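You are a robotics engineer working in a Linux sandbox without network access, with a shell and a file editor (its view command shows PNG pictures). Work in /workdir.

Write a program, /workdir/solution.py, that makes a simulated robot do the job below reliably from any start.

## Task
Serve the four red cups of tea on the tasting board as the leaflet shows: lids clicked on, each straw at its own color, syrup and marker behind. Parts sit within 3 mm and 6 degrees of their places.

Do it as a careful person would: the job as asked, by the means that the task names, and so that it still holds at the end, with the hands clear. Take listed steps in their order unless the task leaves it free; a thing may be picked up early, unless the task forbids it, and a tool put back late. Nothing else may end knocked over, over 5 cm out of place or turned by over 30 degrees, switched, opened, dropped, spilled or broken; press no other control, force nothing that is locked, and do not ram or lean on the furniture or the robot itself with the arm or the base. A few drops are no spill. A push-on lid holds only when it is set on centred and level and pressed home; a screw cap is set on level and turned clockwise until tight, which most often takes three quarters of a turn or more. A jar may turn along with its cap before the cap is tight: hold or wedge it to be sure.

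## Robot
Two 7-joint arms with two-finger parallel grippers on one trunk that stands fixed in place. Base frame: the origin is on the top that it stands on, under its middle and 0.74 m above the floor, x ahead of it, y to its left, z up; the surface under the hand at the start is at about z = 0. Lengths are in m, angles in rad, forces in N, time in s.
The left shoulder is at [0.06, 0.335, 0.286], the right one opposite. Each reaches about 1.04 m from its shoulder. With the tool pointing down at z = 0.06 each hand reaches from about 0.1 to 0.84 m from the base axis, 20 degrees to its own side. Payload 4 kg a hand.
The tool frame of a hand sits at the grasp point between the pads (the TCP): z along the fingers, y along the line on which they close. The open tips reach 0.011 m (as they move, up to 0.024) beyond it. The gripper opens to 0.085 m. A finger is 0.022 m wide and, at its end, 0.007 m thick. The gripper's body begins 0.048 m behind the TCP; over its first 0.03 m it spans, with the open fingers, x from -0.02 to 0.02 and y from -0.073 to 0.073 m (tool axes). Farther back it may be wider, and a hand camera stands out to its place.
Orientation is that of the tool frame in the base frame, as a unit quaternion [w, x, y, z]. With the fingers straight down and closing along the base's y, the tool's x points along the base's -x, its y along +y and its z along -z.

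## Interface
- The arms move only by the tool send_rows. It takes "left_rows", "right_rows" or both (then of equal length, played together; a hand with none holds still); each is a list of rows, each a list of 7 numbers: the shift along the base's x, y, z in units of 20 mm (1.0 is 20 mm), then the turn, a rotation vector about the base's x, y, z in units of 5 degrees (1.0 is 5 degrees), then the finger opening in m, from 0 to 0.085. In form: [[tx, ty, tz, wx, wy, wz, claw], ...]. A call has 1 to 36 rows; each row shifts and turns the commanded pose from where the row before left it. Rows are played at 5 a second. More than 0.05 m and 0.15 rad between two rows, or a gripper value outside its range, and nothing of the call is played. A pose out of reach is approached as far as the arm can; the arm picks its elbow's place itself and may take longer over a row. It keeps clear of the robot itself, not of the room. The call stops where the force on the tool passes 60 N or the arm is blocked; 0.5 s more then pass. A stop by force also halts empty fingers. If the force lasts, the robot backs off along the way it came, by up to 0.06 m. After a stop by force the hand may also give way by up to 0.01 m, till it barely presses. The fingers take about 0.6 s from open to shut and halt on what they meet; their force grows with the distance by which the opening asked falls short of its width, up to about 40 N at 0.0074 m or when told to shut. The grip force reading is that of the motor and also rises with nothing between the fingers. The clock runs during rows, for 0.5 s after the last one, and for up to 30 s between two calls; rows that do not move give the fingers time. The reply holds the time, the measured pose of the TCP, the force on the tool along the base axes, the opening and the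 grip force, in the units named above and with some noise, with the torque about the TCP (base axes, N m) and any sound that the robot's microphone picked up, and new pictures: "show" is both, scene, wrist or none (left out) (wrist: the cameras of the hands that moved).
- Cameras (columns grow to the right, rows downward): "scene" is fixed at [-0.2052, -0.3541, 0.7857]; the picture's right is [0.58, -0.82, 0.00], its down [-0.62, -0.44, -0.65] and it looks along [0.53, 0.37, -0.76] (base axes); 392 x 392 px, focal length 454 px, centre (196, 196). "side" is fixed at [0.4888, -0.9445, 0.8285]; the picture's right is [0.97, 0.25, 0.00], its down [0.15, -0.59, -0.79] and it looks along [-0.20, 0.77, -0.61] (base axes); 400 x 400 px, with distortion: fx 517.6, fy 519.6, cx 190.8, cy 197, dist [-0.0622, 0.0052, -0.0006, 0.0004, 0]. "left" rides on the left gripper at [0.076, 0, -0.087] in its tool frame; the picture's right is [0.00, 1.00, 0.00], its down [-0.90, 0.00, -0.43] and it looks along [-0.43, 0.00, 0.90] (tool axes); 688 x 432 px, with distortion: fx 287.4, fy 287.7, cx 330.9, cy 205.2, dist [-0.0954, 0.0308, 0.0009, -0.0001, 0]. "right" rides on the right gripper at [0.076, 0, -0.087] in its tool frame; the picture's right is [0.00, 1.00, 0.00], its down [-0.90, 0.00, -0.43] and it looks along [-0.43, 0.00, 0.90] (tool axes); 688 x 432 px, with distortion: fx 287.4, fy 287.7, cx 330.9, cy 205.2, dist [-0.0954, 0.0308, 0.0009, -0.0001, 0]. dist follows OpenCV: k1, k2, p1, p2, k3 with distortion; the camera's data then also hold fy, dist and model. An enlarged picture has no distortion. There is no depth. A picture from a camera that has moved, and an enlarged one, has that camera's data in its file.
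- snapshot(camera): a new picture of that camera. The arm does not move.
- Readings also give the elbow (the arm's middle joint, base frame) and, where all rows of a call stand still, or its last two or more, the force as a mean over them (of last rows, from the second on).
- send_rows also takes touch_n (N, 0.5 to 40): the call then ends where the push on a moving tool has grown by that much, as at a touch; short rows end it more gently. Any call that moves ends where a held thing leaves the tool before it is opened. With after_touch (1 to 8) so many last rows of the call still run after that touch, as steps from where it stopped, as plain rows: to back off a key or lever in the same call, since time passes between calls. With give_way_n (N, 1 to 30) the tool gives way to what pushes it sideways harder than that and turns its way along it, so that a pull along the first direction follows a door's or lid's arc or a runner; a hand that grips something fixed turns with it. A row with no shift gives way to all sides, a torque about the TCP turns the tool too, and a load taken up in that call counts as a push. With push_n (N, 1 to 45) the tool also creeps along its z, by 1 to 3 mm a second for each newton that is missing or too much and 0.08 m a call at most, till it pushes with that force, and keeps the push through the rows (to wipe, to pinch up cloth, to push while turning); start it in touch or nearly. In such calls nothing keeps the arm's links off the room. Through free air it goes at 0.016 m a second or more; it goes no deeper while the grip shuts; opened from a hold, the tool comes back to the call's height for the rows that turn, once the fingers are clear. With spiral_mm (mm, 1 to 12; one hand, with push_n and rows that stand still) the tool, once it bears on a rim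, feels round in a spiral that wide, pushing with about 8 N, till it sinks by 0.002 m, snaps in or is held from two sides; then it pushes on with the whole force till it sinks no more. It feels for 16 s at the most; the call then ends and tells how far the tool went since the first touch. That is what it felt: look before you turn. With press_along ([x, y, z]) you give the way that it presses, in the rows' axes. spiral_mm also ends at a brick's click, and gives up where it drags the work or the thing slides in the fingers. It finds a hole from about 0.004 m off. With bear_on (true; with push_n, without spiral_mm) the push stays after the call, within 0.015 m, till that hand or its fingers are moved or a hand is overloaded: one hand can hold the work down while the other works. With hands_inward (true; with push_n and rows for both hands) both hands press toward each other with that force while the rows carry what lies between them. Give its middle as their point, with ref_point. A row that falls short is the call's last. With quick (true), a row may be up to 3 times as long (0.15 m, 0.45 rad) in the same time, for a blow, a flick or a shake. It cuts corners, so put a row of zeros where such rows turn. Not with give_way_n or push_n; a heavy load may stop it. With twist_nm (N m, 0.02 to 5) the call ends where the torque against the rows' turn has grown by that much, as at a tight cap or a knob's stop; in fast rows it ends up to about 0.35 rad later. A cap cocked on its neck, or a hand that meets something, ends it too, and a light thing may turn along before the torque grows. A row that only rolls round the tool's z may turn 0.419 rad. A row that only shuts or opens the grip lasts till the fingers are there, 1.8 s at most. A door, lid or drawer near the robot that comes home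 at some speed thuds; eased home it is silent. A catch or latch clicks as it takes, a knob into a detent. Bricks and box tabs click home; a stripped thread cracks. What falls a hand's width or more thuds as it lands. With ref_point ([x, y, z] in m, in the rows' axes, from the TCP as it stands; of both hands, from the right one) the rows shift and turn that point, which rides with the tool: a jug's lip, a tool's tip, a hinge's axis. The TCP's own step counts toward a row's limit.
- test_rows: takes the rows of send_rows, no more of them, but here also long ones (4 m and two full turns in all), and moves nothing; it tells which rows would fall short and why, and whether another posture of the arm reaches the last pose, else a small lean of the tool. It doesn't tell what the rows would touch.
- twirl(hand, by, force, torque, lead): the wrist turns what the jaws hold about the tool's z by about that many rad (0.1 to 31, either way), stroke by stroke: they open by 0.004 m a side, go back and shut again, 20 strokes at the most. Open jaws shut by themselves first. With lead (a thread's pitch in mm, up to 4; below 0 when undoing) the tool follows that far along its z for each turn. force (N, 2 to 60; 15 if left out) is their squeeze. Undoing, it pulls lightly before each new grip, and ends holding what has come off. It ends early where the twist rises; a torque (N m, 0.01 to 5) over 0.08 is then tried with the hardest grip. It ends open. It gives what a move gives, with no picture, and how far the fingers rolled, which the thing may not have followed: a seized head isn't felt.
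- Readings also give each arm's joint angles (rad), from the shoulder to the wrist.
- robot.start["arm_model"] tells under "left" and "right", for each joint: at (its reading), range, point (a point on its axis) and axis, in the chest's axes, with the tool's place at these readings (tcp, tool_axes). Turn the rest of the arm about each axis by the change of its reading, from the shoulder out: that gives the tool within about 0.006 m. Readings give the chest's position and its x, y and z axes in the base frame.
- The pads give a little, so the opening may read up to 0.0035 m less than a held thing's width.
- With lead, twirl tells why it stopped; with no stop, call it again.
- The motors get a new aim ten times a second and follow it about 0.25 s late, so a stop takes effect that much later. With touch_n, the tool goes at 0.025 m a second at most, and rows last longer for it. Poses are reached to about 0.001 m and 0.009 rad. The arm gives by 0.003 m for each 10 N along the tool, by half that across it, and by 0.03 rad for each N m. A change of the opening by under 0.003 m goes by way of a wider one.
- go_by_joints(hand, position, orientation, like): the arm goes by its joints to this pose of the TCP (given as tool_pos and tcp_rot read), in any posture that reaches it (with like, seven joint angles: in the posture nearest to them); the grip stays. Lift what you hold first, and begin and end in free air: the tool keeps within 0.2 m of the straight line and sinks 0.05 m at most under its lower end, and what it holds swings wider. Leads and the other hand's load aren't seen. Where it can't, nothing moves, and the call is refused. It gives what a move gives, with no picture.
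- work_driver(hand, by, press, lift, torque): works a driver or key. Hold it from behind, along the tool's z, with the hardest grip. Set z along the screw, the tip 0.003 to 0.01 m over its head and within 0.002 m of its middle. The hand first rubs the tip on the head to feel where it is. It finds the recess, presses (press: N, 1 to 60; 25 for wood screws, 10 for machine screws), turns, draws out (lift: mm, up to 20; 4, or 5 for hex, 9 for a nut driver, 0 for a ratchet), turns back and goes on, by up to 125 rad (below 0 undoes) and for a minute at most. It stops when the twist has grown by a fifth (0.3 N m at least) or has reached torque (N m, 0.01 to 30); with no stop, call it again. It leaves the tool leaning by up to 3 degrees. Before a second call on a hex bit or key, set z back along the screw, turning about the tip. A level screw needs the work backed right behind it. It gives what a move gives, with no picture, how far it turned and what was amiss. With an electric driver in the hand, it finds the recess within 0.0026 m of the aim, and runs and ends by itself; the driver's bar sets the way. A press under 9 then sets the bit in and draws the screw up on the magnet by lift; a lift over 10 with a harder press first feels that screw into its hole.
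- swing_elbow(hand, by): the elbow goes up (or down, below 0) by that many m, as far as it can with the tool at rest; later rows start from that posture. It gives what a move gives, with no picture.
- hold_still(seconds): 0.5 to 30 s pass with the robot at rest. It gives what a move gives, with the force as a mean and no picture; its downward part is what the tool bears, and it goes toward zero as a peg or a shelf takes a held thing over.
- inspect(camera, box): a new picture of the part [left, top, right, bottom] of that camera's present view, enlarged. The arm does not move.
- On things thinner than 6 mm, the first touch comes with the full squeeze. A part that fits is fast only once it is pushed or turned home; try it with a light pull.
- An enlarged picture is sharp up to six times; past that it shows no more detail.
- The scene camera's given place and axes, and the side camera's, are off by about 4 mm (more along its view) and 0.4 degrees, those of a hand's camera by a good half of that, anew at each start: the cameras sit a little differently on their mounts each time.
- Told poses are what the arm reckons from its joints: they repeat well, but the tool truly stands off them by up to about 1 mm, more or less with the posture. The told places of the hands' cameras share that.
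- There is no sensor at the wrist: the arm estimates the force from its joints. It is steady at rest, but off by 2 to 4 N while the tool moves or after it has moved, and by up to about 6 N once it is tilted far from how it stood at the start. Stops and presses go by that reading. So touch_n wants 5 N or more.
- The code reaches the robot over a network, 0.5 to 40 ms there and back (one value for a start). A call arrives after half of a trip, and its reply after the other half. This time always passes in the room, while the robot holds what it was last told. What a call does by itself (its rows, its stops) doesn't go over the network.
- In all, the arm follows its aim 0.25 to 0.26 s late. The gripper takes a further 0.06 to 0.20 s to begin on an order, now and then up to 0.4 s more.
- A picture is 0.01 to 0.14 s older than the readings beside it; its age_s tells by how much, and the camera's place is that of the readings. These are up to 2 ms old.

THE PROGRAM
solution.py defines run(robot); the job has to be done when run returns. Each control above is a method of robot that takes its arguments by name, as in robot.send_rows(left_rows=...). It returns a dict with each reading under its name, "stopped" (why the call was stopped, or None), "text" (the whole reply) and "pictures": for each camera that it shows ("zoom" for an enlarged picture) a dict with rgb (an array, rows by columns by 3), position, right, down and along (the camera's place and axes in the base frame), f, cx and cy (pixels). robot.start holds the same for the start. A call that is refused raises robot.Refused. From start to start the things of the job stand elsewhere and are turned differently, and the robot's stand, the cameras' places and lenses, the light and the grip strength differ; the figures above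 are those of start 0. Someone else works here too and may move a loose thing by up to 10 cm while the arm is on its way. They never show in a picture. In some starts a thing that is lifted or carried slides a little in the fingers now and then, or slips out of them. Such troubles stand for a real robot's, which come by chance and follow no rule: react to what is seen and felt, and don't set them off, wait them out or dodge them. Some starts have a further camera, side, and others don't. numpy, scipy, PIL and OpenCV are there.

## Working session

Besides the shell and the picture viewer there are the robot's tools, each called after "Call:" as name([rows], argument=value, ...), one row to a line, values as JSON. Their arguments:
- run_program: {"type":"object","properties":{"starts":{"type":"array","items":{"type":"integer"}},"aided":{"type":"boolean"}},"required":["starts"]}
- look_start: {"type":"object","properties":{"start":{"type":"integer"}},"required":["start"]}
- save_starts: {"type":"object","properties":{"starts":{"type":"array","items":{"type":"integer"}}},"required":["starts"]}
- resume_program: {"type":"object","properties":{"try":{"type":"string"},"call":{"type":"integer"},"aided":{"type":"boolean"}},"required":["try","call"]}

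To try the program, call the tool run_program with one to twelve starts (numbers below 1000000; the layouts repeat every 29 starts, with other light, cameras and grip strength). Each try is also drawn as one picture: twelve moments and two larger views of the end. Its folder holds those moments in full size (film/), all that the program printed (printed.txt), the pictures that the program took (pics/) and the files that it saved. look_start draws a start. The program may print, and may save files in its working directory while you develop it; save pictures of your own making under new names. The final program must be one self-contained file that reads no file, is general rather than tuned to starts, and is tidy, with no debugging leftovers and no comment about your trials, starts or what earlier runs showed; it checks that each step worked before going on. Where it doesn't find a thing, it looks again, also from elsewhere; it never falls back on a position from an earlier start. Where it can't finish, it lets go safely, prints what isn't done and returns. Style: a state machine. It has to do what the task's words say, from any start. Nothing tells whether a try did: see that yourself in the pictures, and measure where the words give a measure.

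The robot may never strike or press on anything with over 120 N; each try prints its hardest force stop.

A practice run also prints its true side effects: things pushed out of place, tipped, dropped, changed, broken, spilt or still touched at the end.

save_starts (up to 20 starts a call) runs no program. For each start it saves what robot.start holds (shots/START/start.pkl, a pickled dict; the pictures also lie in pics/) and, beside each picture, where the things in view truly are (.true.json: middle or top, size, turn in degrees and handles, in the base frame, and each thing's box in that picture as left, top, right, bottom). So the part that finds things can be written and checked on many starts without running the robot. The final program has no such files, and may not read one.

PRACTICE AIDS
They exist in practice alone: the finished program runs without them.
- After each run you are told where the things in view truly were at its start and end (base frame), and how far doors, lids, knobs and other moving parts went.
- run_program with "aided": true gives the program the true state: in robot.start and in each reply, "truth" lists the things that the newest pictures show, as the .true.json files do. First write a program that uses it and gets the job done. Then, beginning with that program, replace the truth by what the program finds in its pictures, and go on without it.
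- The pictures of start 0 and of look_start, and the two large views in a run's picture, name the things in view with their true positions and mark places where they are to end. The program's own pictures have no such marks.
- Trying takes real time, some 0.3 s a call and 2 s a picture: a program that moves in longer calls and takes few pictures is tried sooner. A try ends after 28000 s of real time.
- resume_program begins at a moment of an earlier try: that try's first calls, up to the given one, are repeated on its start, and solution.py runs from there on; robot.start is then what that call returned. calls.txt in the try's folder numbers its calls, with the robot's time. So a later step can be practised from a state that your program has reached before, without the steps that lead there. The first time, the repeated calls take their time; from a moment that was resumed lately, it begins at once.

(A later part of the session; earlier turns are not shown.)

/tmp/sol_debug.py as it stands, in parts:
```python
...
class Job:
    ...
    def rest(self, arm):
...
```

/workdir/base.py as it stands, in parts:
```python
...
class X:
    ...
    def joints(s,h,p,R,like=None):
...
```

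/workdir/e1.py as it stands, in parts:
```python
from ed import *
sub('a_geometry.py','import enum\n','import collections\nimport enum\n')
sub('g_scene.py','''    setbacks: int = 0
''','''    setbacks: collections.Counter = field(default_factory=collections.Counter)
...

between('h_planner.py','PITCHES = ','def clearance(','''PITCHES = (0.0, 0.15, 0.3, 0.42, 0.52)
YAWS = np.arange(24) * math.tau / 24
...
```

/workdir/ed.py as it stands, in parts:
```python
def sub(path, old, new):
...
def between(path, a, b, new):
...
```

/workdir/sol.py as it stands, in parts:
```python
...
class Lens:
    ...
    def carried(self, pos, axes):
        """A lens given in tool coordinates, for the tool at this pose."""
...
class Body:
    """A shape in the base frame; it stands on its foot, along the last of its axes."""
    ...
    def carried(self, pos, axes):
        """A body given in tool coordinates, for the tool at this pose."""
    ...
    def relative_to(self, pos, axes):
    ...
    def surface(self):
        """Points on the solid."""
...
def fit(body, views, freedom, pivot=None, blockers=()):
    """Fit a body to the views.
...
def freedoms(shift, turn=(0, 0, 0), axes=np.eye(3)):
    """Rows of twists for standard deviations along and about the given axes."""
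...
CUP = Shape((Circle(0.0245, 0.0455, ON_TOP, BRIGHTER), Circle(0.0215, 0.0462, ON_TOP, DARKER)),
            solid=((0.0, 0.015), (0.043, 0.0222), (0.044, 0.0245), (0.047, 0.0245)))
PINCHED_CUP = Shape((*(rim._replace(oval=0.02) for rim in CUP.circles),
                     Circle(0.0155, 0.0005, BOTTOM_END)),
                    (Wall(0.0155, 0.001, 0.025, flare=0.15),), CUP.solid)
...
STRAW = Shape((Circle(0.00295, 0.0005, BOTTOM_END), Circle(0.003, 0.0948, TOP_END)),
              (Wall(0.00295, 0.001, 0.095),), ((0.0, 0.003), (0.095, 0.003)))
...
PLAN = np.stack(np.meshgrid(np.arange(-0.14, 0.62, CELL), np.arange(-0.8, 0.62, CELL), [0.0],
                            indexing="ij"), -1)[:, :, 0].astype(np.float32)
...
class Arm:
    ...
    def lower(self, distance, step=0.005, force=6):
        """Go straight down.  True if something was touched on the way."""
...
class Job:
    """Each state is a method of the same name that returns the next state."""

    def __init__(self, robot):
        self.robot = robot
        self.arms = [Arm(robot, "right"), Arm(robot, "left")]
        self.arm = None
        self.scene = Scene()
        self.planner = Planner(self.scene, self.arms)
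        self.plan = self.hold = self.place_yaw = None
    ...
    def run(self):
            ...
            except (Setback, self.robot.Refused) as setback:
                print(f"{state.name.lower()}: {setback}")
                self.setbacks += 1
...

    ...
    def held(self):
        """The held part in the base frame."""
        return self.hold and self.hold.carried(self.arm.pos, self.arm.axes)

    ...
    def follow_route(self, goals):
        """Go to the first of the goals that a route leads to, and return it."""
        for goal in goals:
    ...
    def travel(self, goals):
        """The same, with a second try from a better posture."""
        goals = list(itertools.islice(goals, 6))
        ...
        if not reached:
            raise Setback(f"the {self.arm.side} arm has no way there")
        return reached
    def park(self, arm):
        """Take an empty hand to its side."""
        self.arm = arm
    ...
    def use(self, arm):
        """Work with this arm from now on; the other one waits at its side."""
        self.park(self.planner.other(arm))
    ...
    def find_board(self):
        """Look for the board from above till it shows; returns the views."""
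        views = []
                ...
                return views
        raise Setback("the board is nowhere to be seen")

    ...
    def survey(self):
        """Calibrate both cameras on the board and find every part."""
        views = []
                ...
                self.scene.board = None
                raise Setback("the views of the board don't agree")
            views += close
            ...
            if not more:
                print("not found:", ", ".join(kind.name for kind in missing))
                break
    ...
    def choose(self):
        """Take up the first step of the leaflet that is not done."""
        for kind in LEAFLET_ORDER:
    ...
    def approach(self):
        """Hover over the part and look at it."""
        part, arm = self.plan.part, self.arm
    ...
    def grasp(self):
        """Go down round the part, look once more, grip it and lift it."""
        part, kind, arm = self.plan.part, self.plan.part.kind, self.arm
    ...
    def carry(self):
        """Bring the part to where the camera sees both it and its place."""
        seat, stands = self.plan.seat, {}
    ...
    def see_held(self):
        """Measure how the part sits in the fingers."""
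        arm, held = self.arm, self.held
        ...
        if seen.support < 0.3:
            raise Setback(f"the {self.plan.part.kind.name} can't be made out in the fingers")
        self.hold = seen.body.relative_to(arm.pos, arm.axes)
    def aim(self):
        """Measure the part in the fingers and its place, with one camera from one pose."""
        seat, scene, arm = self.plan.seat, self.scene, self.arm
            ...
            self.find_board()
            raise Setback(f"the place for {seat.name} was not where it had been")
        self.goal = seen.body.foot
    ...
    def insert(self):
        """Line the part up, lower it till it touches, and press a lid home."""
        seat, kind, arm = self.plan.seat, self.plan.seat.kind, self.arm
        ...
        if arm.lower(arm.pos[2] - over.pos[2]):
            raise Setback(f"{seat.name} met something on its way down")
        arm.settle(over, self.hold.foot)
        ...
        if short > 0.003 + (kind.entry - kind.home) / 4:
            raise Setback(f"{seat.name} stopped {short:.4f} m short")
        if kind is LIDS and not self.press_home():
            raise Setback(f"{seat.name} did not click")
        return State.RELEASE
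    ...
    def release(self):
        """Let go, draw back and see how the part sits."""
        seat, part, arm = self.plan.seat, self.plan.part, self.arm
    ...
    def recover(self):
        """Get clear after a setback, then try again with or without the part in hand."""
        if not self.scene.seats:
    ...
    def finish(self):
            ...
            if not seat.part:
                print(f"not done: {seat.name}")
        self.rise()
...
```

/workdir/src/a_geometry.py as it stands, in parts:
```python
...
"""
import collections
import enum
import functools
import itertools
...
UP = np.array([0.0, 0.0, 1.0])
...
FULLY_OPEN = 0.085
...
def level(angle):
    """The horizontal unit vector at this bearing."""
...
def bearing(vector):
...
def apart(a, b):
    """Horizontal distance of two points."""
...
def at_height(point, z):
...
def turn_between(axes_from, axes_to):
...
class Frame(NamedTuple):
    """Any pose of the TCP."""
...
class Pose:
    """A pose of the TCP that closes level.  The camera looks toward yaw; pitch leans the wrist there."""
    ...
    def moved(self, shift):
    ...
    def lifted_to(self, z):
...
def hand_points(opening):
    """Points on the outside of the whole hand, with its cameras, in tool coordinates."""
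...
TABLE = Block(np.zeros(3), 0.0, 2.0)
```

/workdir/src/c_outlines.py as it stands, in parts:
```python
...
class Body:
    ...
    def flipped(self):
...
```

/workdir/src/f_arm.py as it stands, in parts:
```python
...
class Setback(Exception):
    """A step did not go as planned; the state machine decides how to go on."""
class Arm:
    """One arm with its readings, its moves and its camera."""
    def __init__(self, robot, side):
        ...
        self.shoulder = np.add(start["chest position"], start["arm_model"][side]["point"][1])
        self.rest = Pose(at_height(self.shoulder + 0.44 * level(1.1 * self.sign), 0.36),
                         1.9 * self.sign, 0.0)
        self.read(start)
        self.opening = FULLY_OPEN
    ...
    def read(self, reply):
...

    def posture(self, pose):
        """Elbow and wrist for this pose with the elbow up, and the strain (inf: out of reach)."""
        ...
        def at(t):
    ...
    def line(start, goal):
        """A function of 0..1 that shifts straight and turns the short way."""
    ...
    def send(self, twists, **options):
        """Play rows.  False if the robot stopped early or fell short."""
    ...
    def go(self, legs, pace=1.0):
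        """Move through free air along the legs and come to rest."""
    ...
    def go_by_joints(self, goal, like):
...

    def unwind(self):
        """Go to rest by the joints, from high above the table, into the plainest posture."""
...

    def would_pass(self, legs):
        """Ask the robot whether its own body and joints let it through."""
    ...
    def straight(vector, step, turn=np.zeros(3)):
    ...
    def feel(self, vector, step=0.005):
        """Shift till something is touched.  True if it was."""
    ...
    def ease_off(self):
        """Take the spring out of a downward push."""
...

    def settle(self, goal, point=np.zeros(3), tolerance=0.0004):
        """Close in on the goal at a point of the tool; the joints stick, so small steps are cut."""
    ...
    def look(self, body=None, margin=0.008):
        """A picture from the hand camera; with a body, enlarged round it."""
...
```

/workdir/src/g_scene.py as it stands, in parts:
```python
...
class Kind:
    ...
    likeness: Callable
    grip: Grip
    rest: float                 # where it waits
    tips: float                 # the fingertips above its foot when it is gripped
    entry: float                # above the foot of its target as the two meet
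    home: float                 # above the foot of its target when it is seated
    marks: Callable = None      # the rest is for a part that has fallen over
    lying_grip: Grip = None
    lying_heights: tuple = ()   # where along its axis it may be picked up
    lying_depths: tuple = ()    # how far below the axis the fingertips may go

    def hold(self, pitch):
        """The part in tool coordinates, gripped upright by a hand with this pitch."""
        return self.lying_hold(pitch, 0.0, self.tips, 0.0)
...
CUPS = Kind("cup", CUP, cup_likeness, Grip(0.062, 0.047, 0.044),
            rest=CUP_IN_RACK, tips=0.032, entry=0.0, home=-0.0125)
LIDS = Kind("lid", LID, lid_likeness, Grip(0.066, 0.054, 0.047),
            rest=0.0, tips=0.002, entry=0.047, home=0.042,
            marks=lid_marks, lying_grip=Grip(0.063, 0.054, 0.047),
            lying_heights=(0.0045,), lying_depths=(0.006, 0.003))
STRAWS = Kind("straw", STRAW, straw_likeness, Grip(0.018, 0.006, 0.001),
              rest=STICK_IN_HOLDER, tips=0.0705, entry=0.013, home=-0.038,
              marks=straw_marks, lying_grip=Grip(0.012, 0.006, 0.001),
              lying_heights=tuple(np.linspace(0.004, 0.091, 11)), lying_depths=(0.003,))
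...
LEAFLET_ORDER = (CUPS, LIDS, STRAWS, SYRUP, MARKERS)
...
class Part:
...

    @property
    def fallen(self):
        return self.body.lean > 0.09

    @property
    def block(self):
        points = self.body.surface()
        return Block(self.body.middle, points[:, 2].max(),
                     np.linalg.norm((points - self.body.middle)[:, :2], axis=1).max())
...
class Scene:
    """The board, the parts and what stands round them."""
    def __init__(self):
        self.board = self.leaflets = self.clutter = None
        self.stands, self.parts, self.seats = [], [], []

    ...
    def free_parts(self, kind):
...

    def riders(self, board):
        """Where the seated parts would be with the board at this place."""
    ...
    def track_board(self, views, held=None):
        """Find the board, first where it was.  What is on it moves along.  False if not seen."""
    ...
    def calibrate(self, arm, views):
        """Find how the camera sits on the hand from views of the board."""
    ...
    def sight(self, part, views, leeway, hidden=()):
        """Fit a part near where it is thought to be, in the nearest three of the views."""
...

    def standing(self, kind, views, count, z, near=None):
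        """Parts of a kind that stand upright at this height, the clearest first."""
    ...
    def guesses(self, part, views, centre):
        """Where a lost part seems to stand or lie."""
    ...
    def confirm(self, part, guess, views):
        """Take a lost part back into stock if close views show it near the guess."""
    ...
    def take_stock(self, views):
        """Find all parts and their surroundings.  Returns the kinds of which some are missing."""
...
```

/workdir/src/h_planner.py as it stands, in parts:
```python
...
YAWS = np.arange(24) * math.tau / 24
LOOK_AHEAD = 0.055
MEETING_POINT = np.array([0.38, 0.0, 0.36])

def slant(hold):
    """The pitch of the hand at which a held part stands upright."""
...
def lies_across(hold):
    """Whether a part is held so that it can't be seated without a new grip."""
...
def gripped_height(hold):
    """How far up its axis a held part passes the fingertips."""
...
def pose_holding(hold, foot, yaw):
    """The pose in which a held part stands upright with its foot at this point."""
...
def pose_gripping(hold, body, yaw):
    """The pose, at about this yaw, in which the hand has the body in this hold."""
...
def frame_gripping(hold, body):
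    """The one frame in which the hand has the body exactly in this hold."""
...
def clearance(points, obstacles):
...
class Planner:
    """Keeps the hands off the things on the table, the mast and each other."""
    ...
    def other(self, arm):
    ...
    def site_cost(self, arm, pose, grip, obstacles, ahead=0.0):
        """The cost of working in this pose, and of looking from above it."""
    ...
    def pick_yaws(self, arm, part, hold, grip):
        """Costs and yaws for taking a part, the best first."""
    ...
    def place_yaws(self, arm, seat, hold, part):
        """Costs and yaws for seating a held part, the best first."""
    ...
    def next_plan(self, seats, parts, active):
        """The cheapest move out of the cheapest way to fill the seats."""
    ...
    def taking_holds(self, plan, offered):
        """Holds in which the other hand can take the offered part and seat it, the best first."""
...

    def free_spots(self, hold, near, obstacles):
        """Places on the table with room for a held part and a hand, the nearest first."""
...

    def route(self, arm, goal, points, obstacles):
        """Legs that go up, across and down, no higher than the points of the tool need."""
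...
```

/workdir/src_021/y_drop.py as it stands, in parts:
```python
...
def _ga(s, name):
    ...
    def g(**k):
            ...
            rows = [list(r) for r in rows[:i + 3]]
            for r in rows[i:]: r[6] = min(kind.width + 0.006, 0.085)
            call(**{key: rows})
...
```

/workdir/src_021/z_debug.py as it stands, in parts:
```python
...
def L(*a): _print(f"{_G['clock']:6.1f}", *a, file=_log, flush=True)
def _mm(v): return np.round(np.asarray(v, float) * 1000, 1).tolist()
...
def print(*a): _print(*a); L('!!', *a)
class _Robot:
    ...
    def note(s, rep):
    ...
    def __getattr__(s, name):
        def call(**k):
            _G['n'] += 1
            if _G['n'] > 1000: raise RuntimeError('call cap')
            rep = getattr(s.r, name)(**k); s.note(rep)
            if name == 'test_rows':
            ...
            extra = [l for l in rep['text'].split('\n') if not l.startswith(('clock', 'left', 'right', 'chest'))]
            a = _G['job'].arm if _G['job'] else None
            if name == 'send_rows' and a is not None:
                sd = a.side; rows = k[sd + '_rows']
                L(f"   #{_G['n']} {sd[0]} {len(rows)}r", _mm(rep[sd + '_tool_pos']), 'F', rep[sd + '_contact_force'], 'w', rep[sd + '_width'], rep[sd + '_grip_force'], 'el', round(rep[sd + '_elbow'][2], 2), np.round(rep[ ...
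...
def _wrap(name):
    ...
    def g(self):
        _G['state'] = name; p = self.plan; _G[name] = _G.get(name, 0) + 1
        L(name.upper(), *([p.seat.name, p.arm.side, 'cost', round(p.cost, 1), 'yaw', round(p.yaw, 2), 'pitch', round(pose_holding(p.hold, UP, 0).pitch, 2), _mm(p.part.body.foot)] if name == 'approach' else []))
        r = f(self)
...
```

```bash
cd /workdir && for d in runs/021_*; do grep -A6 "RELEASE" $d/log.txt | grep " fit " ; done | awk '{print $3, $5}' | sort -k1,1 -k2,2n | awk '{a[$1]=a[$1]" "$2} END{for(k in a) print k, a[k]}'; for d in runs/021_*; do grep -A6 "RELEASE" $d/log.txt | grep " fit " ; done | head -30 | cut -c1-200
```

```text
straw  0.8 0.81 0.81 0.82 0.82 0.83 0.84 0.84 0.85 0.85 0.86 0.86 0.87 0.87 0.87 0.88 0.88 0.88 0.89 0.89 0.89 0.89 0.9 0.9 0.9 0.9 0.9 0.91 0.91 0.91 0.91 0.91 0.92 0.92 0.93 0.93 0.93 0.94 0.94
lid  0.84 0.87 0.87 0.87 0.89 0.89 0.89 0.89 0.89 0.89 0.89 0.9 0.9 0.9 0.9 0.9 0.9 0.9 0.9 0.9 0.9 0.91 0.91 0.91 0.91 0.91 0.91 0.91 0.92 0.92 0.92 0.92 0.92 0.92 0.92 0.92 0.93 0.94 0.95 0.95
marker  0.83 0.88 0.89 0.89 0.89 0.9 0.9 0.91 0.91 0.92
cup  0.77 0.8 0.83 0.86 0.88 0.89 0.9 0.91 0.92 0.92 0.93 0.93 0.93 0.93 0.94 0.94 0.94 0.94 0.95 0.95 0.95 0.95 0.95 0.95 0.95 0.95 0.95 0.95 0.96 0.96 0.96 0.96 0.96 0.96 0.96 0.96 0.97 0.97 0.97 0.97
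bottle  0.81 0.82 0.84 0.94 0.94 0.94 0.95 0.96 0.97 0.97
  90.3    fit cup [13] 0.96 [198.7, -170.2, 19.9] d [0.5, 0.5, 0.7] lean [-0.4, 0.0] true [199.0, -170.0, 43.0] tilt 0 err [-0.5, -0.2, 0.4]
 122.2    fit cup [18] 0.95 [195.3, -94.2, 20.2] d [-0.1, 1.5, 0.7] lean [-0.1, -0.4] true [195.0, -94.0, 43.0] tilt 0 err [0.2, -0.3, 0.7]
 153.9    fit cup [23] 0.96 [192.3, -19.6, 20.0] d [-0.8, 1.0, 0.9] lean [-0.1, -0.5] true [192.0, -20.0, 43.0] tilt 0 err [0.2, 0.2, 0.5]
 183.9    fit cup [28] 0.95 [190.9, 54.4, 20.1] d [0.1, -0.1, 0.7] lean [-0.1, -0.6] true [191.0, 54.0, 43.0] tilt 0 err [-0.2, 0.1, 0.6]
 222.0    fit lid [33] 0.84 [198.6, -170.3, 61.3] d [-0.7, -0.5, -0.8] lean [0.4, 0.5] true [199.0, -170.0, 68.0] tilt 0 err [-0.3, -0.2, -0.2]
 256.8    fit lid [38] 0.87 [195.3, -94.4, 61.3] d [-0.5, -0.7, -1.3] lean [0.4, 0.4] true [195.0, -94.0, 68.0] tilt 0 err [0.3, -0.3, -0.2]
 307.1    fit lid [43] 0.91 [193.7, -20.2, 61.9] d [1.5, -0.3, -0.8] lean [0.3, -0.3] true [194.0, -20.0, 68.0] tilt 0 err [-0.3, -0.2, 0.4]
 343.7    fit lid [48] 0.93 [191.1, 54.8, 61.9] d [0.3, 0.9, -1.1] lean [0.3, -0.3] true [191.0, 55.0, 68.0] tilt 0 err [0.1, -0.2, 0.4]
 381.7    fit straw [53] 0.94 [193.5, -20.3, 23.9] d [-0.2, 0.2, -0.2] lean [-0.5, -0.0] true [194.0, -20.0, 71.0] tilt 0 err [-0.9, -0.3, 0.4]
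 415.1    fit straw [58] 0.86 [190.3, 54.8, 23.9] d [-0.8, 0.2, -0.5] lean [-1.3, 0.1] true [190.0, 56.0, 71.0] tilt 0 err [-0.7, -1.2, 0.4]
 459.2    fit straw [63] 0.81 [198.3, -169.5, 23.7] d [-0.2, 0.6, -0.3] lean [-0.3, -0.0] true [199.0, -170.0, 71.0] tilt 0 err [-1.0, 0.5, 0.2]
 504.2    fit straw [68] 0.92 [194.6, -95.0, 23.9] d [-0.5, 0.2, -0.3] lean [-0.9, -0.2] true [194.0, -94.0, 71.0] tilt 0 err [-0.2, -1.1, 0.4]
 535.9    fit bottle [73] 0.94 [258.8, 18.6, 13.9] d [-0.6, 0.7, -0.7] lean [0.4, 0.1] true [260.0, 19.0, 52.0] tilt 0 err [-0.9, -0.4, -0.1]
 577.0    fit marker [78] 0.9 [264.1, -132.6, 9.8] d [-0.3, -0.3, -0.2] lean [-0.0, 0.0] true [265.0, -132.0, 60.0] tilt 0 err [-0.9, -0.5, -0.2]
  99.2    fit cup [13] 0.93 [219.0, -43.3, 20.3] d [1.0, -0.8, 0.8] lean [-0.5, -0.1] true [219.0, -43.0, 43.0] tilt 0 err [-0.2, -0.3, 0.8]
 125.5    fit cup [18] 0.95 [215.2, -117.4, 20.4] d [1.1, -0.1, 0.5] lean [-0.3, -0.4] true [215.0, -118.0, 43.0] tilt 0 err [0.1, 0.5, 0.9]
 151.8    fit cup [23] 0.95 [211.7, -192.5, 20.4] d [0.9, -0.2, 0.7] lean [-0.5, -0.4] true [211.0, -193.0, 43.0] tilt 0 err [0.5, 0.4, 0.9]
 179.8    fit cup [28] 0.92 [221.0, 32.9, 20.5] d [0.2, 0.3, 0.7] lean [-0.1, -0.6] true [221.0, 33.0, 43.0] tilt 0 err [-0.1, -0.4, 1.0]
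 230.1    fit lid [33] 0.92 [217.6, -42.5, 62.0] d [-0.6, 1.2, -0.6] lean [0.2, -0.2] true [219.0, -42.0, 68.0] tilt 0 err [-1.4, -0.5, 0.5]
 259.9    fit lid [38] 0.92 [220.6, 33.6, 62.2] d [0.3, 0.6, -1.0] lean [-0.2, -0.4] true [221.0, 34.0, 68.0] tilt 0 err [-0.5, -0.4, 0.7]
 309.4    fit lid [43] 0.91 [215.1, -118.8, 61.8] d [-0.1, -2.0, -1.1] lean [0.2, 0.3] true [215.0, -119.0, 68.0] tilt 0 err [0.2, 0.2, 0.3]
 343.4    fit lid [48] 0.95 [211.7, -193.2, 61.9] d [-0.1, -1.2, -0.9] lean [0.2, 0.3] true [212.0, -193.0, 68.0] tilt 0 err [-0.3, -0.1, 0.4]
 375.1    fit straw [53] 0.93 [218.8, -42.3, 24.1] d [-0.5, -0.2, -0.2] lean [-0.5, 0.0] true [218.0, -43.0, 71.0] tilt 0 err [0.4, 0.7, 0.6]
 419.0    fit straw [58] 0.8 [219.6, 33.1, 23.8] d [-0.5, -0.4, -0.4] lean [-1.1, 0.0] true [220.0, 33.0, 71.0] tilt 0 err [-1.3, 0.1, 0.3]
 452.2    fit straw [63] 0.91 [210.2, -193.1, 24.0] d [-0.5, 0.2, -0.2] lean [-0.7, 0.0] true [211.0, -193.0, 71.0] tilt 0 err [-1.4, -0.1, 0.5]
 483.7    fit straw [68] 0.91 [213.6, -119.5, 24.2] d [-0.4, -0.6, -0.2] lean [-1.0, -0.2] true [214.0, -119.0, 71.0] tilt 0 err [-1.2, -0.7, 0.7]
 519.0    fit bottle [73] 0.96 [285.8, -9.3, 14.4] d [-0.1, -0.3, -0.4] lean [0.2, 0.0] true [287.0, -9.0, 52.0] tilt 0 err [-1.0, -0.3, 0.4]
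 556.8    fit marker [78] 0.91 [278.6, -159.2, 10.0] d [-0.4, -0.5, -0.1] lean [0.1, 0.1] true [280.0, -159.0, 60.0] tilt 0 err [-1.3, -0.1, 0.0]
  73.9    fit cup [13] 0.92 [121.3, -95.9, 20.6] d [0.5, 0.5, 0.8] lean [-0.2, -0.7] true [121.0, -96.0, 43.0] tilt 0 err [0.3, -0.1, 1.1]
 122.5    fit cup [18] 0.94 [125.5, 130.2, 20.5] d [0.2, 1.0, 0.9] lean [-0.8, -0.0] true [127.0, 130.0, 43.0] tilt 0 err [-1.8, 0.2, 1.0]
```

```bash
cd /workdir && cat > src/k_job.py <<'EOF'
# ---------------------------------------------------------------------------------------------
# The state machine
# ---------------------------------------------------------------------------------------------

MOST_STEPS, MOST_SETBACKS, MOST_SETBACKS_FOR_A_PART = 300, 12, 10


class State(enum.Enum):
    SURVEY = enum.auto()
    CHOOSE = enum.auto()
    APPROACH = enum.auto()
    GRASP = enum.auto()
    CARRY = enum.auto()
    AIM = enum.auto()
    INSERT = enum.auto()
    RELEASE = enum.auto()
    REVIEW = enum.auto()
    FINISH = enum.auto()
    RECOVER = enum.auto()
    SEARCH = enum.auto()
    OFFER = enum.auto()
    TAKE = enum.auto()
    SET_DOWN = enum.auto()
    DONE = enum.auto()


class Job:
    """Each state is a method of the same name that returns the next state."""

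    def __init__(self, robot):
        self.robot = robot
        self.arms = [Arm(robot, "right"), Arm(robot, "left")]
        self.arm = self.arms[0]
        self.scene = Scene()
        self.planner = Planner(self.scene, self.arms)
        self.plan = None            # the move that is under way
        self.hold = None            # the part in the fingers, in tool coordinates
        self.hover_view = None
        self.place_yaw = self.goal = None
        self.setbacks = self.misses = 0

    def run(self):
        state = State.SURVEY
        for step in itertools.count():
            if state is State.DONE:
                return
            if step > MOST_STEPS or self.setbacks > MOST_SETBACKS:
                state = State.FINISH
            try:
                state = getattr(self, state.name.lower())()
            except (Setback, self.robot.Refused) as setback:
                print(f"{state.name.lower()}: {setback}")
                self.setbacks += 1
                state = State.DONE if state is State.FINISH else State.RECOVER

    # ----- the part in hand -----

    @property
    def held(self):
        """The held part in the base frame."""
        return self.hold and self.hold.carried(self.arm.pos, self.arm.axes)

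    @property
    def gripping(self):
        return self.hold and self.arm.width > (self.plan.grip.width + self.plan.grip.squeeze) / 2

    def check_grip(self):
        if not self.gripping:
            raise Setback(f"the {self.plan.part.kind.name} has left the fingers")

    def close_on(self, arm, body, grip):
        """Grip a body and return the hold; the fingers centre it and turn it square to them."""
        arm.grip(grip.squeeze)
        if abs(arm.width - grip.width) > 0.003:
            raise Setback(f"the fingers closed to {arm.width} m on the {self.plan.part.kind.name}")
        hold = body.relative_to(arm.pos, arm.axes)
        height, axes = gripped_height(hold), Pose(UP, 0.0, slant(hold)).axes.T
        return Body(PINCHED_CUP if body.shape is CUP else body.shape,
                    hold.at(height) * (1, 0, 1) - height * axes[:, 2], axes)

    def see_held(self):
        """Measure how the part sits in the fingers."""
        arm, held = self.arm, self.held
        view = arm.look(held, 0.012)
        pivot = held.at(gripped_height(self.hold) + 0.004)
        kept, slid = (fit(held, [view], freedoms(shift, turn, arm.axes), pivot) for shift, turn in (
            ((0.0004, 0.0004, 0.0004), (0.004, 0.004, 0)), ((0.002, 0.0004, 0.004), (0.004, 0.08, 0))))
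        seen = slid if slid.support > kept.support + 0.04 else kept
        if seen.support < 0.3:
            raise Setback(f"the {self.plan.part.kind.name} can't be made out in the fingers")
        self.hold = seen.body.relative_to(arm.pos, arm.axes)

    # ----- moving and looking -----

    def tool_points(self):
        if self.hold is None:
            return hand_points(self.arm.opening)
        return np.concatenate([hand_points(self.plan.grip.width), self.hold.surface()])

    def obstacles(self):
        return [TABLE, *self.scene.obstacles(*([self.plan.part] if self.hold else []))]

    def raised_clear(self, pose):
        """The pose, raised till the hand and what it holds are clear of everything."""
        points, obstacles = self.tool_points(), self.obstacles()
        while clearance(pose.carry(points), obstacles) < 0.02 and pose.pos[2] < 0.4:
            pose = pose.moved(0.005 * UP)
        return pose

    def rise(self):
        pose = self.arm.pose
        self.arm.shift(max(self.raised_clear(pose).pos[2] - pose.pos[2], 0.02) * UP)

    def follow_route(self, goals):
        """Go to the first of the goals that a route leads to, and return it."""
        for goal in goals:
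            legs = self.planner.route(self.arm, goal, self.tool_points(), self.obstacles())
            if legs:
                self.arm.go(legs, 0.6 if self.hold else 1.0)
                return goal
        return None

    def travel(self, goals):
        """The same, with a second try from a better posture."""
        goals = list(itertools.islice(goals, 6))
        reached = self.follow_route(goals)
        if not reached:
            if self.hold:
                self.arm.read(self.robot.swing_elbow(hand=self.arm.side, by=0.3))
            else:
                self.park(self.arm)
            reached = self.follow_route(goals)
        if not reached:
            raise Setback(f"the {self.arm.side} arm has no way there")
        return reached

    def park(self, arm):
        """Take an empty hand to its side."""
        self.arm = arm
        there = np.linalg.norm(arm.pos - arm.rest.pos) < 0.02 or (
            not arm.askew and self.follow_route([arm.rest]))
        if not there or abs(arm.joints[2]) > 0.6:
            arm.unwind(arm.rest.pos)

    def use(self, arm):
        """Work with this arm from now on; the other one waits at its side."""
        self.park(self.planner.other(arm))
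        self.arm = arm
        if arm.wound_up or arm.askew:
            self.park(arm)

    def use_arm_for(self, point):
        self.use(min(self.arms, key=lambda arm: abs(apart(point, arm.shoulder) - 0.4)
                     + 0.12 * (arm is not self.arm)))

    def view_from(self, point, height, yaw):
        if not self.hold:
            self.arm.opening = FULLY_OPEN
        self.travel(self.planner.vantages(self.arm, point, height, yaw))
        return self.arm.look()

    def views_round(self, point, height, body=None):
        """Pictures of a point from those of three sides that the hand gets to."""
        self.use_arm_for(point)
        self.arm.opening, views = FULLY_OPEN, []
        for yaw in (0.0, 1.6, 3.1):
            vantages = self.planner.vantages(self.arm, point, height, self.arm.sign * yaw)
            if self.follow_route(itertools.islice(vantages, 4)):
                views.append(self.arm.look(body, 0.03))
        return views

    def find_board(self):
        """Look for the board from above till it shows; returns the views."""
        views = []
        spots = [np.array([0.28, y, 0.0]) for y in (-0.15, 0.1, -0.4)]
        for spot in ([self.scene.board.foot] if self.scene.board else []) + spots:
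            views.append(self.view_from(spot, 0.45, 0.0))
            if self.scene.track_board(views[-1:], self.held):
                return views
        raise Setback("the board is nowhere to be seen")

    def see_part(self, views, leeway):
        """Refit the planned part.  If it isn't there, it is lost from now on."""
        part = self.plan.part
        seen = self.scene.sight(part, views, leeway)
        if seen.support > 0.35:
            part.body = seen.body
        else:
            self.scene.lose(part)
        return seen.support > 0.35

    def see_seated(self, seat, views):
        """Check a seated part; if the views leave doubt, find the board anew and look all round."""
        if self.scene.shows_seated(seat, views):
            return True
        self.find_board()
        body = seat.part.body
        if self.scene.shows_seated(seat, self.views_round(body.middle, 0.27, body)):
            return True
        self.scene.lose(seat.part)
        return False

    # ----- the states of the plain course -----

    def survey(self):
        """Calibrate both cameras on the board and find every part."""
        views = []
        for arm in self.arms:
            self.use(arm)
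            if self.scene.board is None:
                views += self.find_board()
            rings, side = self.scene.board.foot, np.array([0.0, arm.sign, 0.0])
            views.append(self.view_from(rings + 0.2 * side + (0.08, 0, 0), 0.44, 0.0))
            close = [self.view_from(rings + shift * side + (ahead, 0, 0), 0.31, arm.sign * yaw)
                     for ahead, shift, yaw in ((0.06, 0.05, 0.0), (0.0, 0.02, 1.57), (-0.03, 0.07, 3.0))]
            if not (self.scene.calibrate(arm, close) and self.scene.track_board(close)):
                self.scene.board = None
                raise Setback("the views of the board don't agree")
            views += close
        more = [(rings + (ahead, aside, 0), yaw) for yaw in (0.0, 1.57)
                for ahead, aside in ((0.17, -0.2), (-0.05, -0.3), (-0.05, 0.25), (0.17, 0.1))]
        while missing := self.scene.take_stock(views):
            if not more:
                print("not found:", ", ".join(kind.name for kind in missing))
                break
            spot, yaw = more.pop(0)
            self.use_arm_for(spot)
            views.append(self.view_from(spot, 0.33, self.arm.sign * yaw))
        return State.CHOOSE

    def choose(self):
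        """Take up the first step of the leaflet that is not done."""
        if self.scene.lost:
            return State.SEARCH
        for kind in LEAFLET_ORDER:
            seats = [seat for seat in self.scene.seats if seat.kind is kind and not seat.part
                     and (not seat.below or seat.below.part)]
            parts = [part for part in self.scene.free_parts(kind)
                     if sum(part.setbacks.values()) < MOST_SETBACKS_FOR_A_PART]
            self.plan = seats and parts and self.planner.next_plan(seats, parts, self.arm)
            if self.plan:
                self.use(self.plan.arm)
                return State.APPROACH
        return State.REVIEW

    def approach(self):
        """Hover over the part and look at it."""
        plan, arm, part = self.plan, self.arm, self.plan.part
        arm.opening, hovers = plan.grip.opening, {}
        for cost, yaw in self.planner.pick_yaws(arm, part, plan.hold, plan.grip)[:6]:
            if cost < math.inf:
                pose = pose_gripping(plan.hold, part.body, yaw)
                lift = part.block.top + 0.025 - pose.carry(plan.grip.points)[:, 2].min()
                hovers[self.raised_clear(pose.moved(lift * UP))] = yaw
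        self.plan = plan._replace(yaw=hovers[self.travel(hovers)])
        self.hover_view = arm.look(part.body, 0.016)
        return State.GRASP if self.see_part([self.hover_view], 0.004) else State.SEARCH

    def grasp(self):
        """Go down round the part, look once more, grip it and lift it."""
        plan, arm, part = self.plan, self.arm, self.plan.part
        goal = plan.pick_pose()
        arm.settle(goal.lifted_to(arm.pos[2]), tolerance=0.0008)
        if arm.feel((goal.pos[2] + 0.001 - arm.pos[2]) * UP) and arm.pos[2] > goal.pos[2] + 0.002:
            raise Setback(f"the fingers met something on their way round the {part.kind.name}")
        arm.ease_off()
        view = arm.look(part.body)
        if not (self.see_part([view], 0.001) and self.see_part([self.hover_view, view], 0.001)):
            return State.SEARCH
        arm.settle(plan.pick_pose(), tolerance=0.0006)
        self.hold, self.misses = self.close_on(arm, part.body, plan.grip), 0
        if plan.hands_over and part.kind is STRAWS and gripped_height(self.hold) > STRAW.height / 2:
            self.hold = self.hold.flipped()
        arm.shift(0.035 * UP, 0.008)
        return State.OFFER if plan.hands_over else State.CARRY

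    def carry(self):
        """Bring the part to where the camera sees both it and its place."""
        seat, stands = self.plan.seat, {}
        foot = self.scene.target(seat).foot + (seat.kind.entry + 0.025) * UP
        for cost, yaw in self.planner.place_yaws(self.arm, seat, self.hold, self.plan.part)[:6]:
            if cost < math.inf:
                pose = self.raised_clear(pose_holding(self.hold, foot, yaw))
                for _ in range(4):
                    pose = self.raised_clear(pose.moved(LOOK_AHEAD / 4 * level(yaw)))
                stands[pose] = yaw
        if not stands:
            return State.SET_DOWN
        self.place_yaw = stands[self.travel(stands)]
        self.check_grip()
        return State.AIM

    def aim(self):
        """Measure the part in the fingers and its place, with one camera from one pose."""
        seat, scene, arm = self.plan.seat, self.scene, self.arm
        self.see_held()
        if abs(slant(self.hold) - arm.pose.pitch) > 0.1:
            return State.CARRY
        target = scene.target(seat)
        stack = [seat.below.part] if seat.below else []
        seen = fit(target, [arm.look(target)], freedoms((0.002, 0.002, 0.0007)),
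                   blockers=[*scene.blockers(self.plan.part, *stack), self.held])
        if seen.support < 0.35:
            self.find_board()
            raise Setback(f"the place for {seat.name} was not where it had been")
        self.goal = seen.body.foot
        return State.INSERT

    def insert(self):
        """Line the part up, lower it till it touches, and press a lid home."""
        seat, kind, arm = self.plan.seat, self.plan.seat.kind, self.arm
        over = pose_holding(self.hold, self.goal + (kind.entry + 0.006) * UP, self.place_yaw)
        arm.go([arm.line(arm.pose, over.lifted_to(arm.pos[2]))], 0.5)
        if arm.feel((over.pos[2] - arm.pos[2]) * UP):
            raise Setback(f"{seat.name} met something on its way down")
        arm.settle(over, self.hold.foot)
        arm.feel((self.goal[2] + kind.home - 0.005 - self.held.foot[2]) * UP, 0.003)
        self.check_grip()
        short = self.held.foot[2] - self.goal[2] - kind.home
        if short > 0.003 + (kind.entry - kind.home) / 4:
            raise Setback(f"{seat.name} stopped {short:.4f} m short")
        if kind is LIDS and not arm.press_till_click():
            raise Setback(f"{seat.name} did not click")
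        return State.RELEASE

    def release(self):
        """Let go, draw back and see how the part sits."""
        seat, part, arm = self.plan.seat, self.plan.part, self.arm
        arm.ease_off()
        arm.grip(part.kind.grip.opening)
        part.body = Body(part.kind.shape, self.goal + part.kind.home * UP)
        seat.part, self.hold, self.plan = part, None, None
        self.rise()
        return State.CHOOSE if self.see_seated(seat, [arm.look(part.body)]) else State.SEARCH

    def review(self):
        """Look over the board once more; a straw in its place vouches for its lid and cup."""
        seats = [seat for seat in self.scene.seats if seat.part and seat.kind not in (CUPS, LIDS)]
        views = self.views_round(self.scene.board.foot, 0.33) if seats else []
        return State.FINISH if all(self.see_seated(seat, views) for seat in seats) else State.SEARCH

    def finish(self):
        """Say what is not done, let go and take the hands away."""
        for seat in self.scene.seats:
            if not seat.part:
                print(f"not done: {seat.name}")
        if not self.scene.seats:
            print("not done: anything")
        if self.gripping:
            self.set_down()
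        self.hold = None
        self.rise()
        self.use(self.arm)
        self.park(self.arm)
        return State.DONE

    # ----- the states that put things right -----

    def recover(self):
        """Get clear after a setback, then try again with or without the part in hand."""
        plan = self.plan
        if not self.scene.seats:
            return State.SURVEY
        if not plan:
            return State.CHOOSE
        plan.part.setbacks[plan.arm] += 1
        if self.gripping:
            self.misses += 1
            self.rise()
            return State.SET_DOWN if self.misses > 3 else State.OFFER if plan.hands_over else State.CARRY
        plan.part.body, self.hold = self.held or plan.part.body, None
        self.arm.grip(plan.grip.opening)
        self.scene.lose(plan.part)
        return State.SEARCH

    def search(self):
        """Look for a lost part round where it was last, then farther off."""
        scene, part, self.plan = self.scene, self.scene.lost[0], None
        last = at_height(part.body.middle, 0.03)
        self.rise()
        for centre in [last, *(last + 0.18 * level(angle) for angle in YAWS[::6])]:
            views = self.views_round(centre, 0.3)
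            scene.track_board(views)
            if any(scene.confirm(part, guess, self.views_round(guess.middle, 0.25, guess))
                   for guess in scene.guesses(part, views, centre)):
                break
        else:
            print(f"a {part.kind.name} is nowhere to be seen")
        scene.lost.remove(part)
        return State.CHOOSE

    def offer(self):
        """Hold out a part that was picked up lying, with its top toward the other hand."""
        arm = self.arm
        if not arm.askew:
            self.travel(arm.plain_pose(MEETING_POINT, turn) for turn in (0.0, 0.6, 1.2, -0.4))
        arm.go_by_joints(self.planner.offer(arm, self.hold), like=arm.joints)
        self.check_grip()
        self.see_held()
        return State.TAKE

    def take(self):
        """Let the other hand take the offered part by its top."""
        giver, taker, grip = self.arm, self.planner.other(self.arm), self.plan.part.kind.grip
        hold, opening = self.reach_for(taker), self.plan.grip.opening
        try:
            body = self.held
            for distance in (0.05, 0.0):
                frame = frame_gripping(hold, body)
                if taker.feel(frame.pos + distance * body.axes[:, 2] - taker.pos):
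                    raise Setback("the hands met")
                seen = fit(body, [taker.look(body)], freedoms((0.0012,) * 3, (0.02, 0.02, 0), body.axes),
                           body.middle)
                if seen.support < 0.3:
                    raise Setback(f"the offered {self.plan.part.kind.name} can't be made out")
                body = seen.body
                frame = frame_gripping(hold, body)
                taker.settle(Frame(frame.pos + distance * body.axes[:, 2], frame.axes), tolerance=0.0006)
            self.hold, self.arm = self.close_on(taker, body, grip), taker
            self.plan = self.plan._replace(arm=taker, hold=hold, grip=grip)
        finally:
            empty = self.planner.other(self.arm)
            empty.grip(opening if empty is giver else grip.opening)
            empty.shift(-0.09 * empty.axes[:, 2])
            empty.unwind(empty.rest.pos)
            self.arm.unwind(MEETING_POINT)
        return State.CARRY

    def reach_for(self, taker):
        """Bring a hand before the offered part; returns the hold in which it is to take it."""
        offered, holds = self.held, self.planner.taking_holds(self.plan, self.held)
        taker.grip(self.plan.part.kind.grip.opening)
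        for hold in holds[:6]:
            frame = frame_gripping(hold, offered)
            with contextlib.suppress(self.robot.Refused):
                taker.go_by_joints(Frame(frame.pos + 0.1 * offered.axes[:, 2], frame.axes),
                                   like=[0.2, 0.3, 0.0, 1.6, 0.0, 1.4, 0.0])
                return hold
        raise Setback(f"the {taker.side} hand can't reach the offered part")

    def set_down(self):
        """Put the part on a free spot of the table near its place, to be picked up anew."""
        arm, part = self.arm, self.plan.part
        if arm.askew:
            arm.unwind(MEETING_POINT)
        hovers = self.planner.free_spots(self.plan, self.hold)
        self.follow_route(map(self.raised_clear, itertools.islice(hovers, 12)))
        arm.feel(-(arm.pose.carry(self.tool_points())[:, 2].min() + 0.004) * UP, 0.008)
        arm.ease_off()
        part.body, self.hold = replace(self.held, shape=part.kind.shape), None
        arm.grip(self.plan.grip.opening)
        self.scene.lose(part)
        return State.SEARCH


def run(robot):
    Job(robot).run()
EOF
python3 - <<'EOF'
import sys; sys.path.insert(0,'/workdir')
from ed import *
sub('a_geometry.py','import collections\n','import collections\nimport contextlib\n')
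sub('f_arm.py','''        self.rest = Pose(at_height(self.shoulder + 0.44 * level(1.1 * self.sign), 0.36),
                         1.9 * self.sign, 0.0)
''','''        self.rest = self.plain_pose(at_height(self.shoulder + 0.44 * level(1.1 * self.sign), 0.36))
''')
sub('f_arm.py','''    @property
    def wound_up(self):''','''    @property
    def askew(self):
        """Whether the hand is turned on its side, so that only its joints can lead it back."""
        pose = self.pose
        return abs(pose.pitch) > 0.7 or np.linalg.norm(turn_between(self.axes, pose.axes)) > 0.05

    @property
    def wound_up(self):''')
sub('f_arm.py','''    def posture(self, pose):''','''    def plain_pose(self, point, turn=0.0):
        """Fingers down at this point, with the camera looking a little outward."""
        return Pose(point, bearing(point - self.shoulder) + (0.8 + turn) * self.sign, 0.0)

    def posture(self, pose):''')
between('f_arm.py','    def unwind(self):','    def would_pass','''    def unwind(self, point):
        """Go by the joints, from high above the table, into the plainest posture at this point."""
        self.shift(max(self.rest.pos[2] - self.pos[2], 0) * UP, 0.03)
        swing = -self.sign * bearing(point - self.shoulder)
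        self.go_by_joints(self.plain_pose(point), like=[swing, 0.3, 0.0, 1.4, 0.0, 1.4, 2.3])

''')
sub('f_arm.py','''    def settle(self, goal''','''    def press_till_click(self):
        """Press down a little harder each time.  True once a lid was heard to click."""
        for _ in range(12):
            clicked = "snap" in self.report
            if self.force[2] > (12 if clicked else 26):
                return clicked
            self.send(self.straight(-0.001 * UP, 0.001))
            if clicked:
                return True
        return False

    def settle(self, goal''')
sub('g_scene.py','self.stands, self.parts, self.seats = [], [], []','self.stands, self.parts, self.lost, self.seats = [], [], [], []')
sub('g_scene.py','''    def riders(self, board):''','''    def lose(self, part):
        """Strike a part off the stock and its seat, to be searched for."""
        if part not in self.lost:
            self.parts.remove(part)
            self.lost.append(part)
        for seat in self.seats:
            if seat.part is part:
                seat.part = None

    def riders(self, board):''')
sub('g_scene.py','''    def standing(self, kind''','''    def shows_seated(self, seat, views):
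        """Whether the views show a part upright and at the right height where it was seated."""
        part = seat.part
        seen = fit(part.body, views, freedoms((0.0015, 0.0015, 0.001), (0.03, 0.03, 0)),
                   blockers=self.blockers(part))
        seated = (seen.support > 0.5 and seen.body.lean < 0.1
                  and np.abs(seen.body.foot - part.body.foot).max() < 0.004)
        if seated:
            part.body = seen.body
        return seated

    def standing(self, kind''')
sub('h_planner.py','''    grip: Grip
    yaw: float
''','''    grip: Grip
    yaw: float

    @property
    def hands_over(self):
        return lies_across(self.hold)

    def pick_pose(self):
        """Where the hand grips the part as it was last seen, just clear of the table."""
        pose = pose_gripping(self.hold, self.part.body, self.yaw)
        return pose.moved(max(0.0005 - pose.carry(self.grip.points)[:, 2].min(), 0) * UP)
''')
between('h_planner.py','    def free_spots(','    def route(','''    def free_spots(self, plan, hold):
        """Poses that stand the held part on the open table, the nearest to its seat first."""
        obstacles, seat = self.scene.obstacles(plan.part), self.scene.target(plan.seat).foot
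        cells = PLAN[::10, ::10].reshape(-1, 3).astype(float)
        room = np.min([obstacle.distance(cells + 0.01 * UP) for obstacle in obstacles], 0)
        cells = cells[(room > 0.044) & (cells[:, 0] > 0.1) & (np.abs(cells[:, 1]) < 0.4)]
        for cell in sorted(cells, key=lambda cell: apart(cell, seat)):
            poses = [Pose(cell + 0.025 * UP, yaw, 0.0) if lies_across(hold)
                     else pose_holding(hold, cell, yaw) for yaw in YAWS[::2]]
            costs = [self.site_cost(plan.arm, pose, plan.grip, obstacles) for pose in poses]
            if min(costs) < 2:
                yield poses[np.argmin(costs)]

''')
sub('h_planner.py','MEETING_POINT = np.array([0.38, 0.0, 0.36])','MEETING_POINT = np.array([0.36, 0.0, 0.39])')
# debug wrapper
sub('z_debug.py','''            a = _G['job'].arm if _G['job'] else None
            if name == 'send_rows' and a is not None:
                sd = a.side; rows''','''            if name == 'send_rows':
                sd = 'left' if 'left_rows' in k else 'right'; rows''')
sub('z_debug.py',"'pitch', round(pose_holding(p.hold, UP, 0).pitch, 2), _mm(p.part.body.foot)]","'slant', round(slant(p.hold), 2), 'h', round(gripped_height(p.hold), 3), _mm(p.part.body.foot), 'lean', round(p.part.body.lean, 2)]")
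sub('z_debug.py',"if _G['n'] > 1000","if _G['n'] > 1600")
sub('z_debug.py',"            rep = getattr(s.r, name)(**k); s.note(rep)","""            try: rep = getattr(s.r, name)(**k)
            except s.Refused as e: L(f"   #{_G['n']} REFUSED", name, str(e)[:200]); raise
            s.note(rep)""")
sub('y_drop.py',"min(kind.width + 0.006, 0.085)","min(job.plan.grip.width + 0.006, 0.085)")
EOF
./build.sh src/z_debug.py && python3 -c "import sol" && python3 -m pyflakes sol.py; cat mock.py | head -40
```

```text
"""Kinematic stand-in: checks the planner on the saved layouts, with vision replaced by the true places."""
import pickle, sys, time, numpy as np
import sol
from sol import *
from lay import layout
class Mock:
    class Refused(Exception): pass
    def __init__(s, st):
        s.start = pickle.load(open(f'shots/{st}/start.pkl', 'rb')); s.r = dict(s.start); s.r['stopped'] = None; s.r['text'] = 'snap'; s.rows = 0
    def send_rows(s, **k):
        for sd in ('left', 'right'):
            for row in k.get(sd + '_rows', []):
                assert np.linalg.norm(row[:3]) * .02 <= .05 and np.linalg.norm(row[3:6]) * np.radians(5) <= .15, row
                s.rows += 1
                s.r[sd + '_tool_pos'] = np.add(s.r[sd + '_tool_pos'], np.multiply(row[:3], .02))
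                w, x, y, z = s.r[sd + '_tcp_rot']
                x, y, z, w = (Rotation.from_rotvec(np.multiply(row[3:6], np.radians(5))) * Rotation.from_quat([x, y, z, w])).as_quat()
                s.r[sd + '_tcp_rot'] = [w, x, y, z]
                dy = np.radians(5) * row[5]; sh = np.array([.06, .335 if sd == 'left' else -.335, 0]); p1 = s.r[sd + '_tool_pos']; p0 = p1 - np.multiply(row[:3], .02)
                J = list(s.r[sd + '_joint angles']); J[6] -= (1 if sd == 'left' else -1) * (dy - bearing(p1 - sh) + bearing(p0 - sh)); s.r[sd + '_joint angles'] = J
                s.r[sd + '_width'] = {k.squeeze: k.width for k in LEAFLET_ORDER}.get(row[6], row[6])
        return s.r
    def test_rows(s, **k): return {'text': 'ok'}
def setup(st, rng=None):
    L = layout(st); rb = Mock(st); job = Job(rb); sc = job.scene
    g = lambda k: [np.array(t['centre']) for t in L if k in t['name']]
    B = [t for t in L if 'board' in t['name']][0]; yaw = np.radians(B['yaw'] + 90)
    board = Body(BOARD, at_height(B['centre'] - 0.025 * level(yaw), 0.032), turned(yaw * UP))
    cups = sorted(g('sample cup'), key=lambda c: -c[1])
    parts = {CUPS: [Part(CUPS, Body(CUP, at_height(c, .025))) for c in cups], LIDS: [Part(LIDS, Body(LID, at_height(c, 0))) for c in g('lid')],
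             SYRUP: [Part(SYRUP, Body(BOTTLE, at_height(c, 0))) for c in g('bottle')],
             STRAWS: [Part(STRAWS, Body(STRAW, at_height(cups[-1] + (.01, -.101 - .036 * i, 0), .007)), c) for i, c in enumerate(['yellow', 'pink', 'green', 'blue'])],
             MARKERS: [Part(MARKERS, Body(MARKER, at_height(cups[-1] + (.01, -.245, 0), .007)))]}
    def tb(views, held=None): sc.board = board; return True
    sc.track_board = tb; sc.calibrate = lambda a, v: True; sc.candidates = lambda kind, v, n, near=None: parts[kind]
    sc.sight = lambda kind, body, *a: Fit(body, 1.0)
    cols = itertools.cycle(['green', 'yellow', 'blue', 'pink']); sol.colour_of = lambda *a: next(cols)
    sol.Clutter = lambda v, k: Block(np.array([0.24, cups[0][1] + 0.135, 0]), 0.04, 0, (0.06, 0.043))
    sol.fit = lambda body, *a, **k: Fit(body, 1.0); Arm.look = lambda *a: None
    return job, rb, parts
python3.13: No module named pyflakes
```

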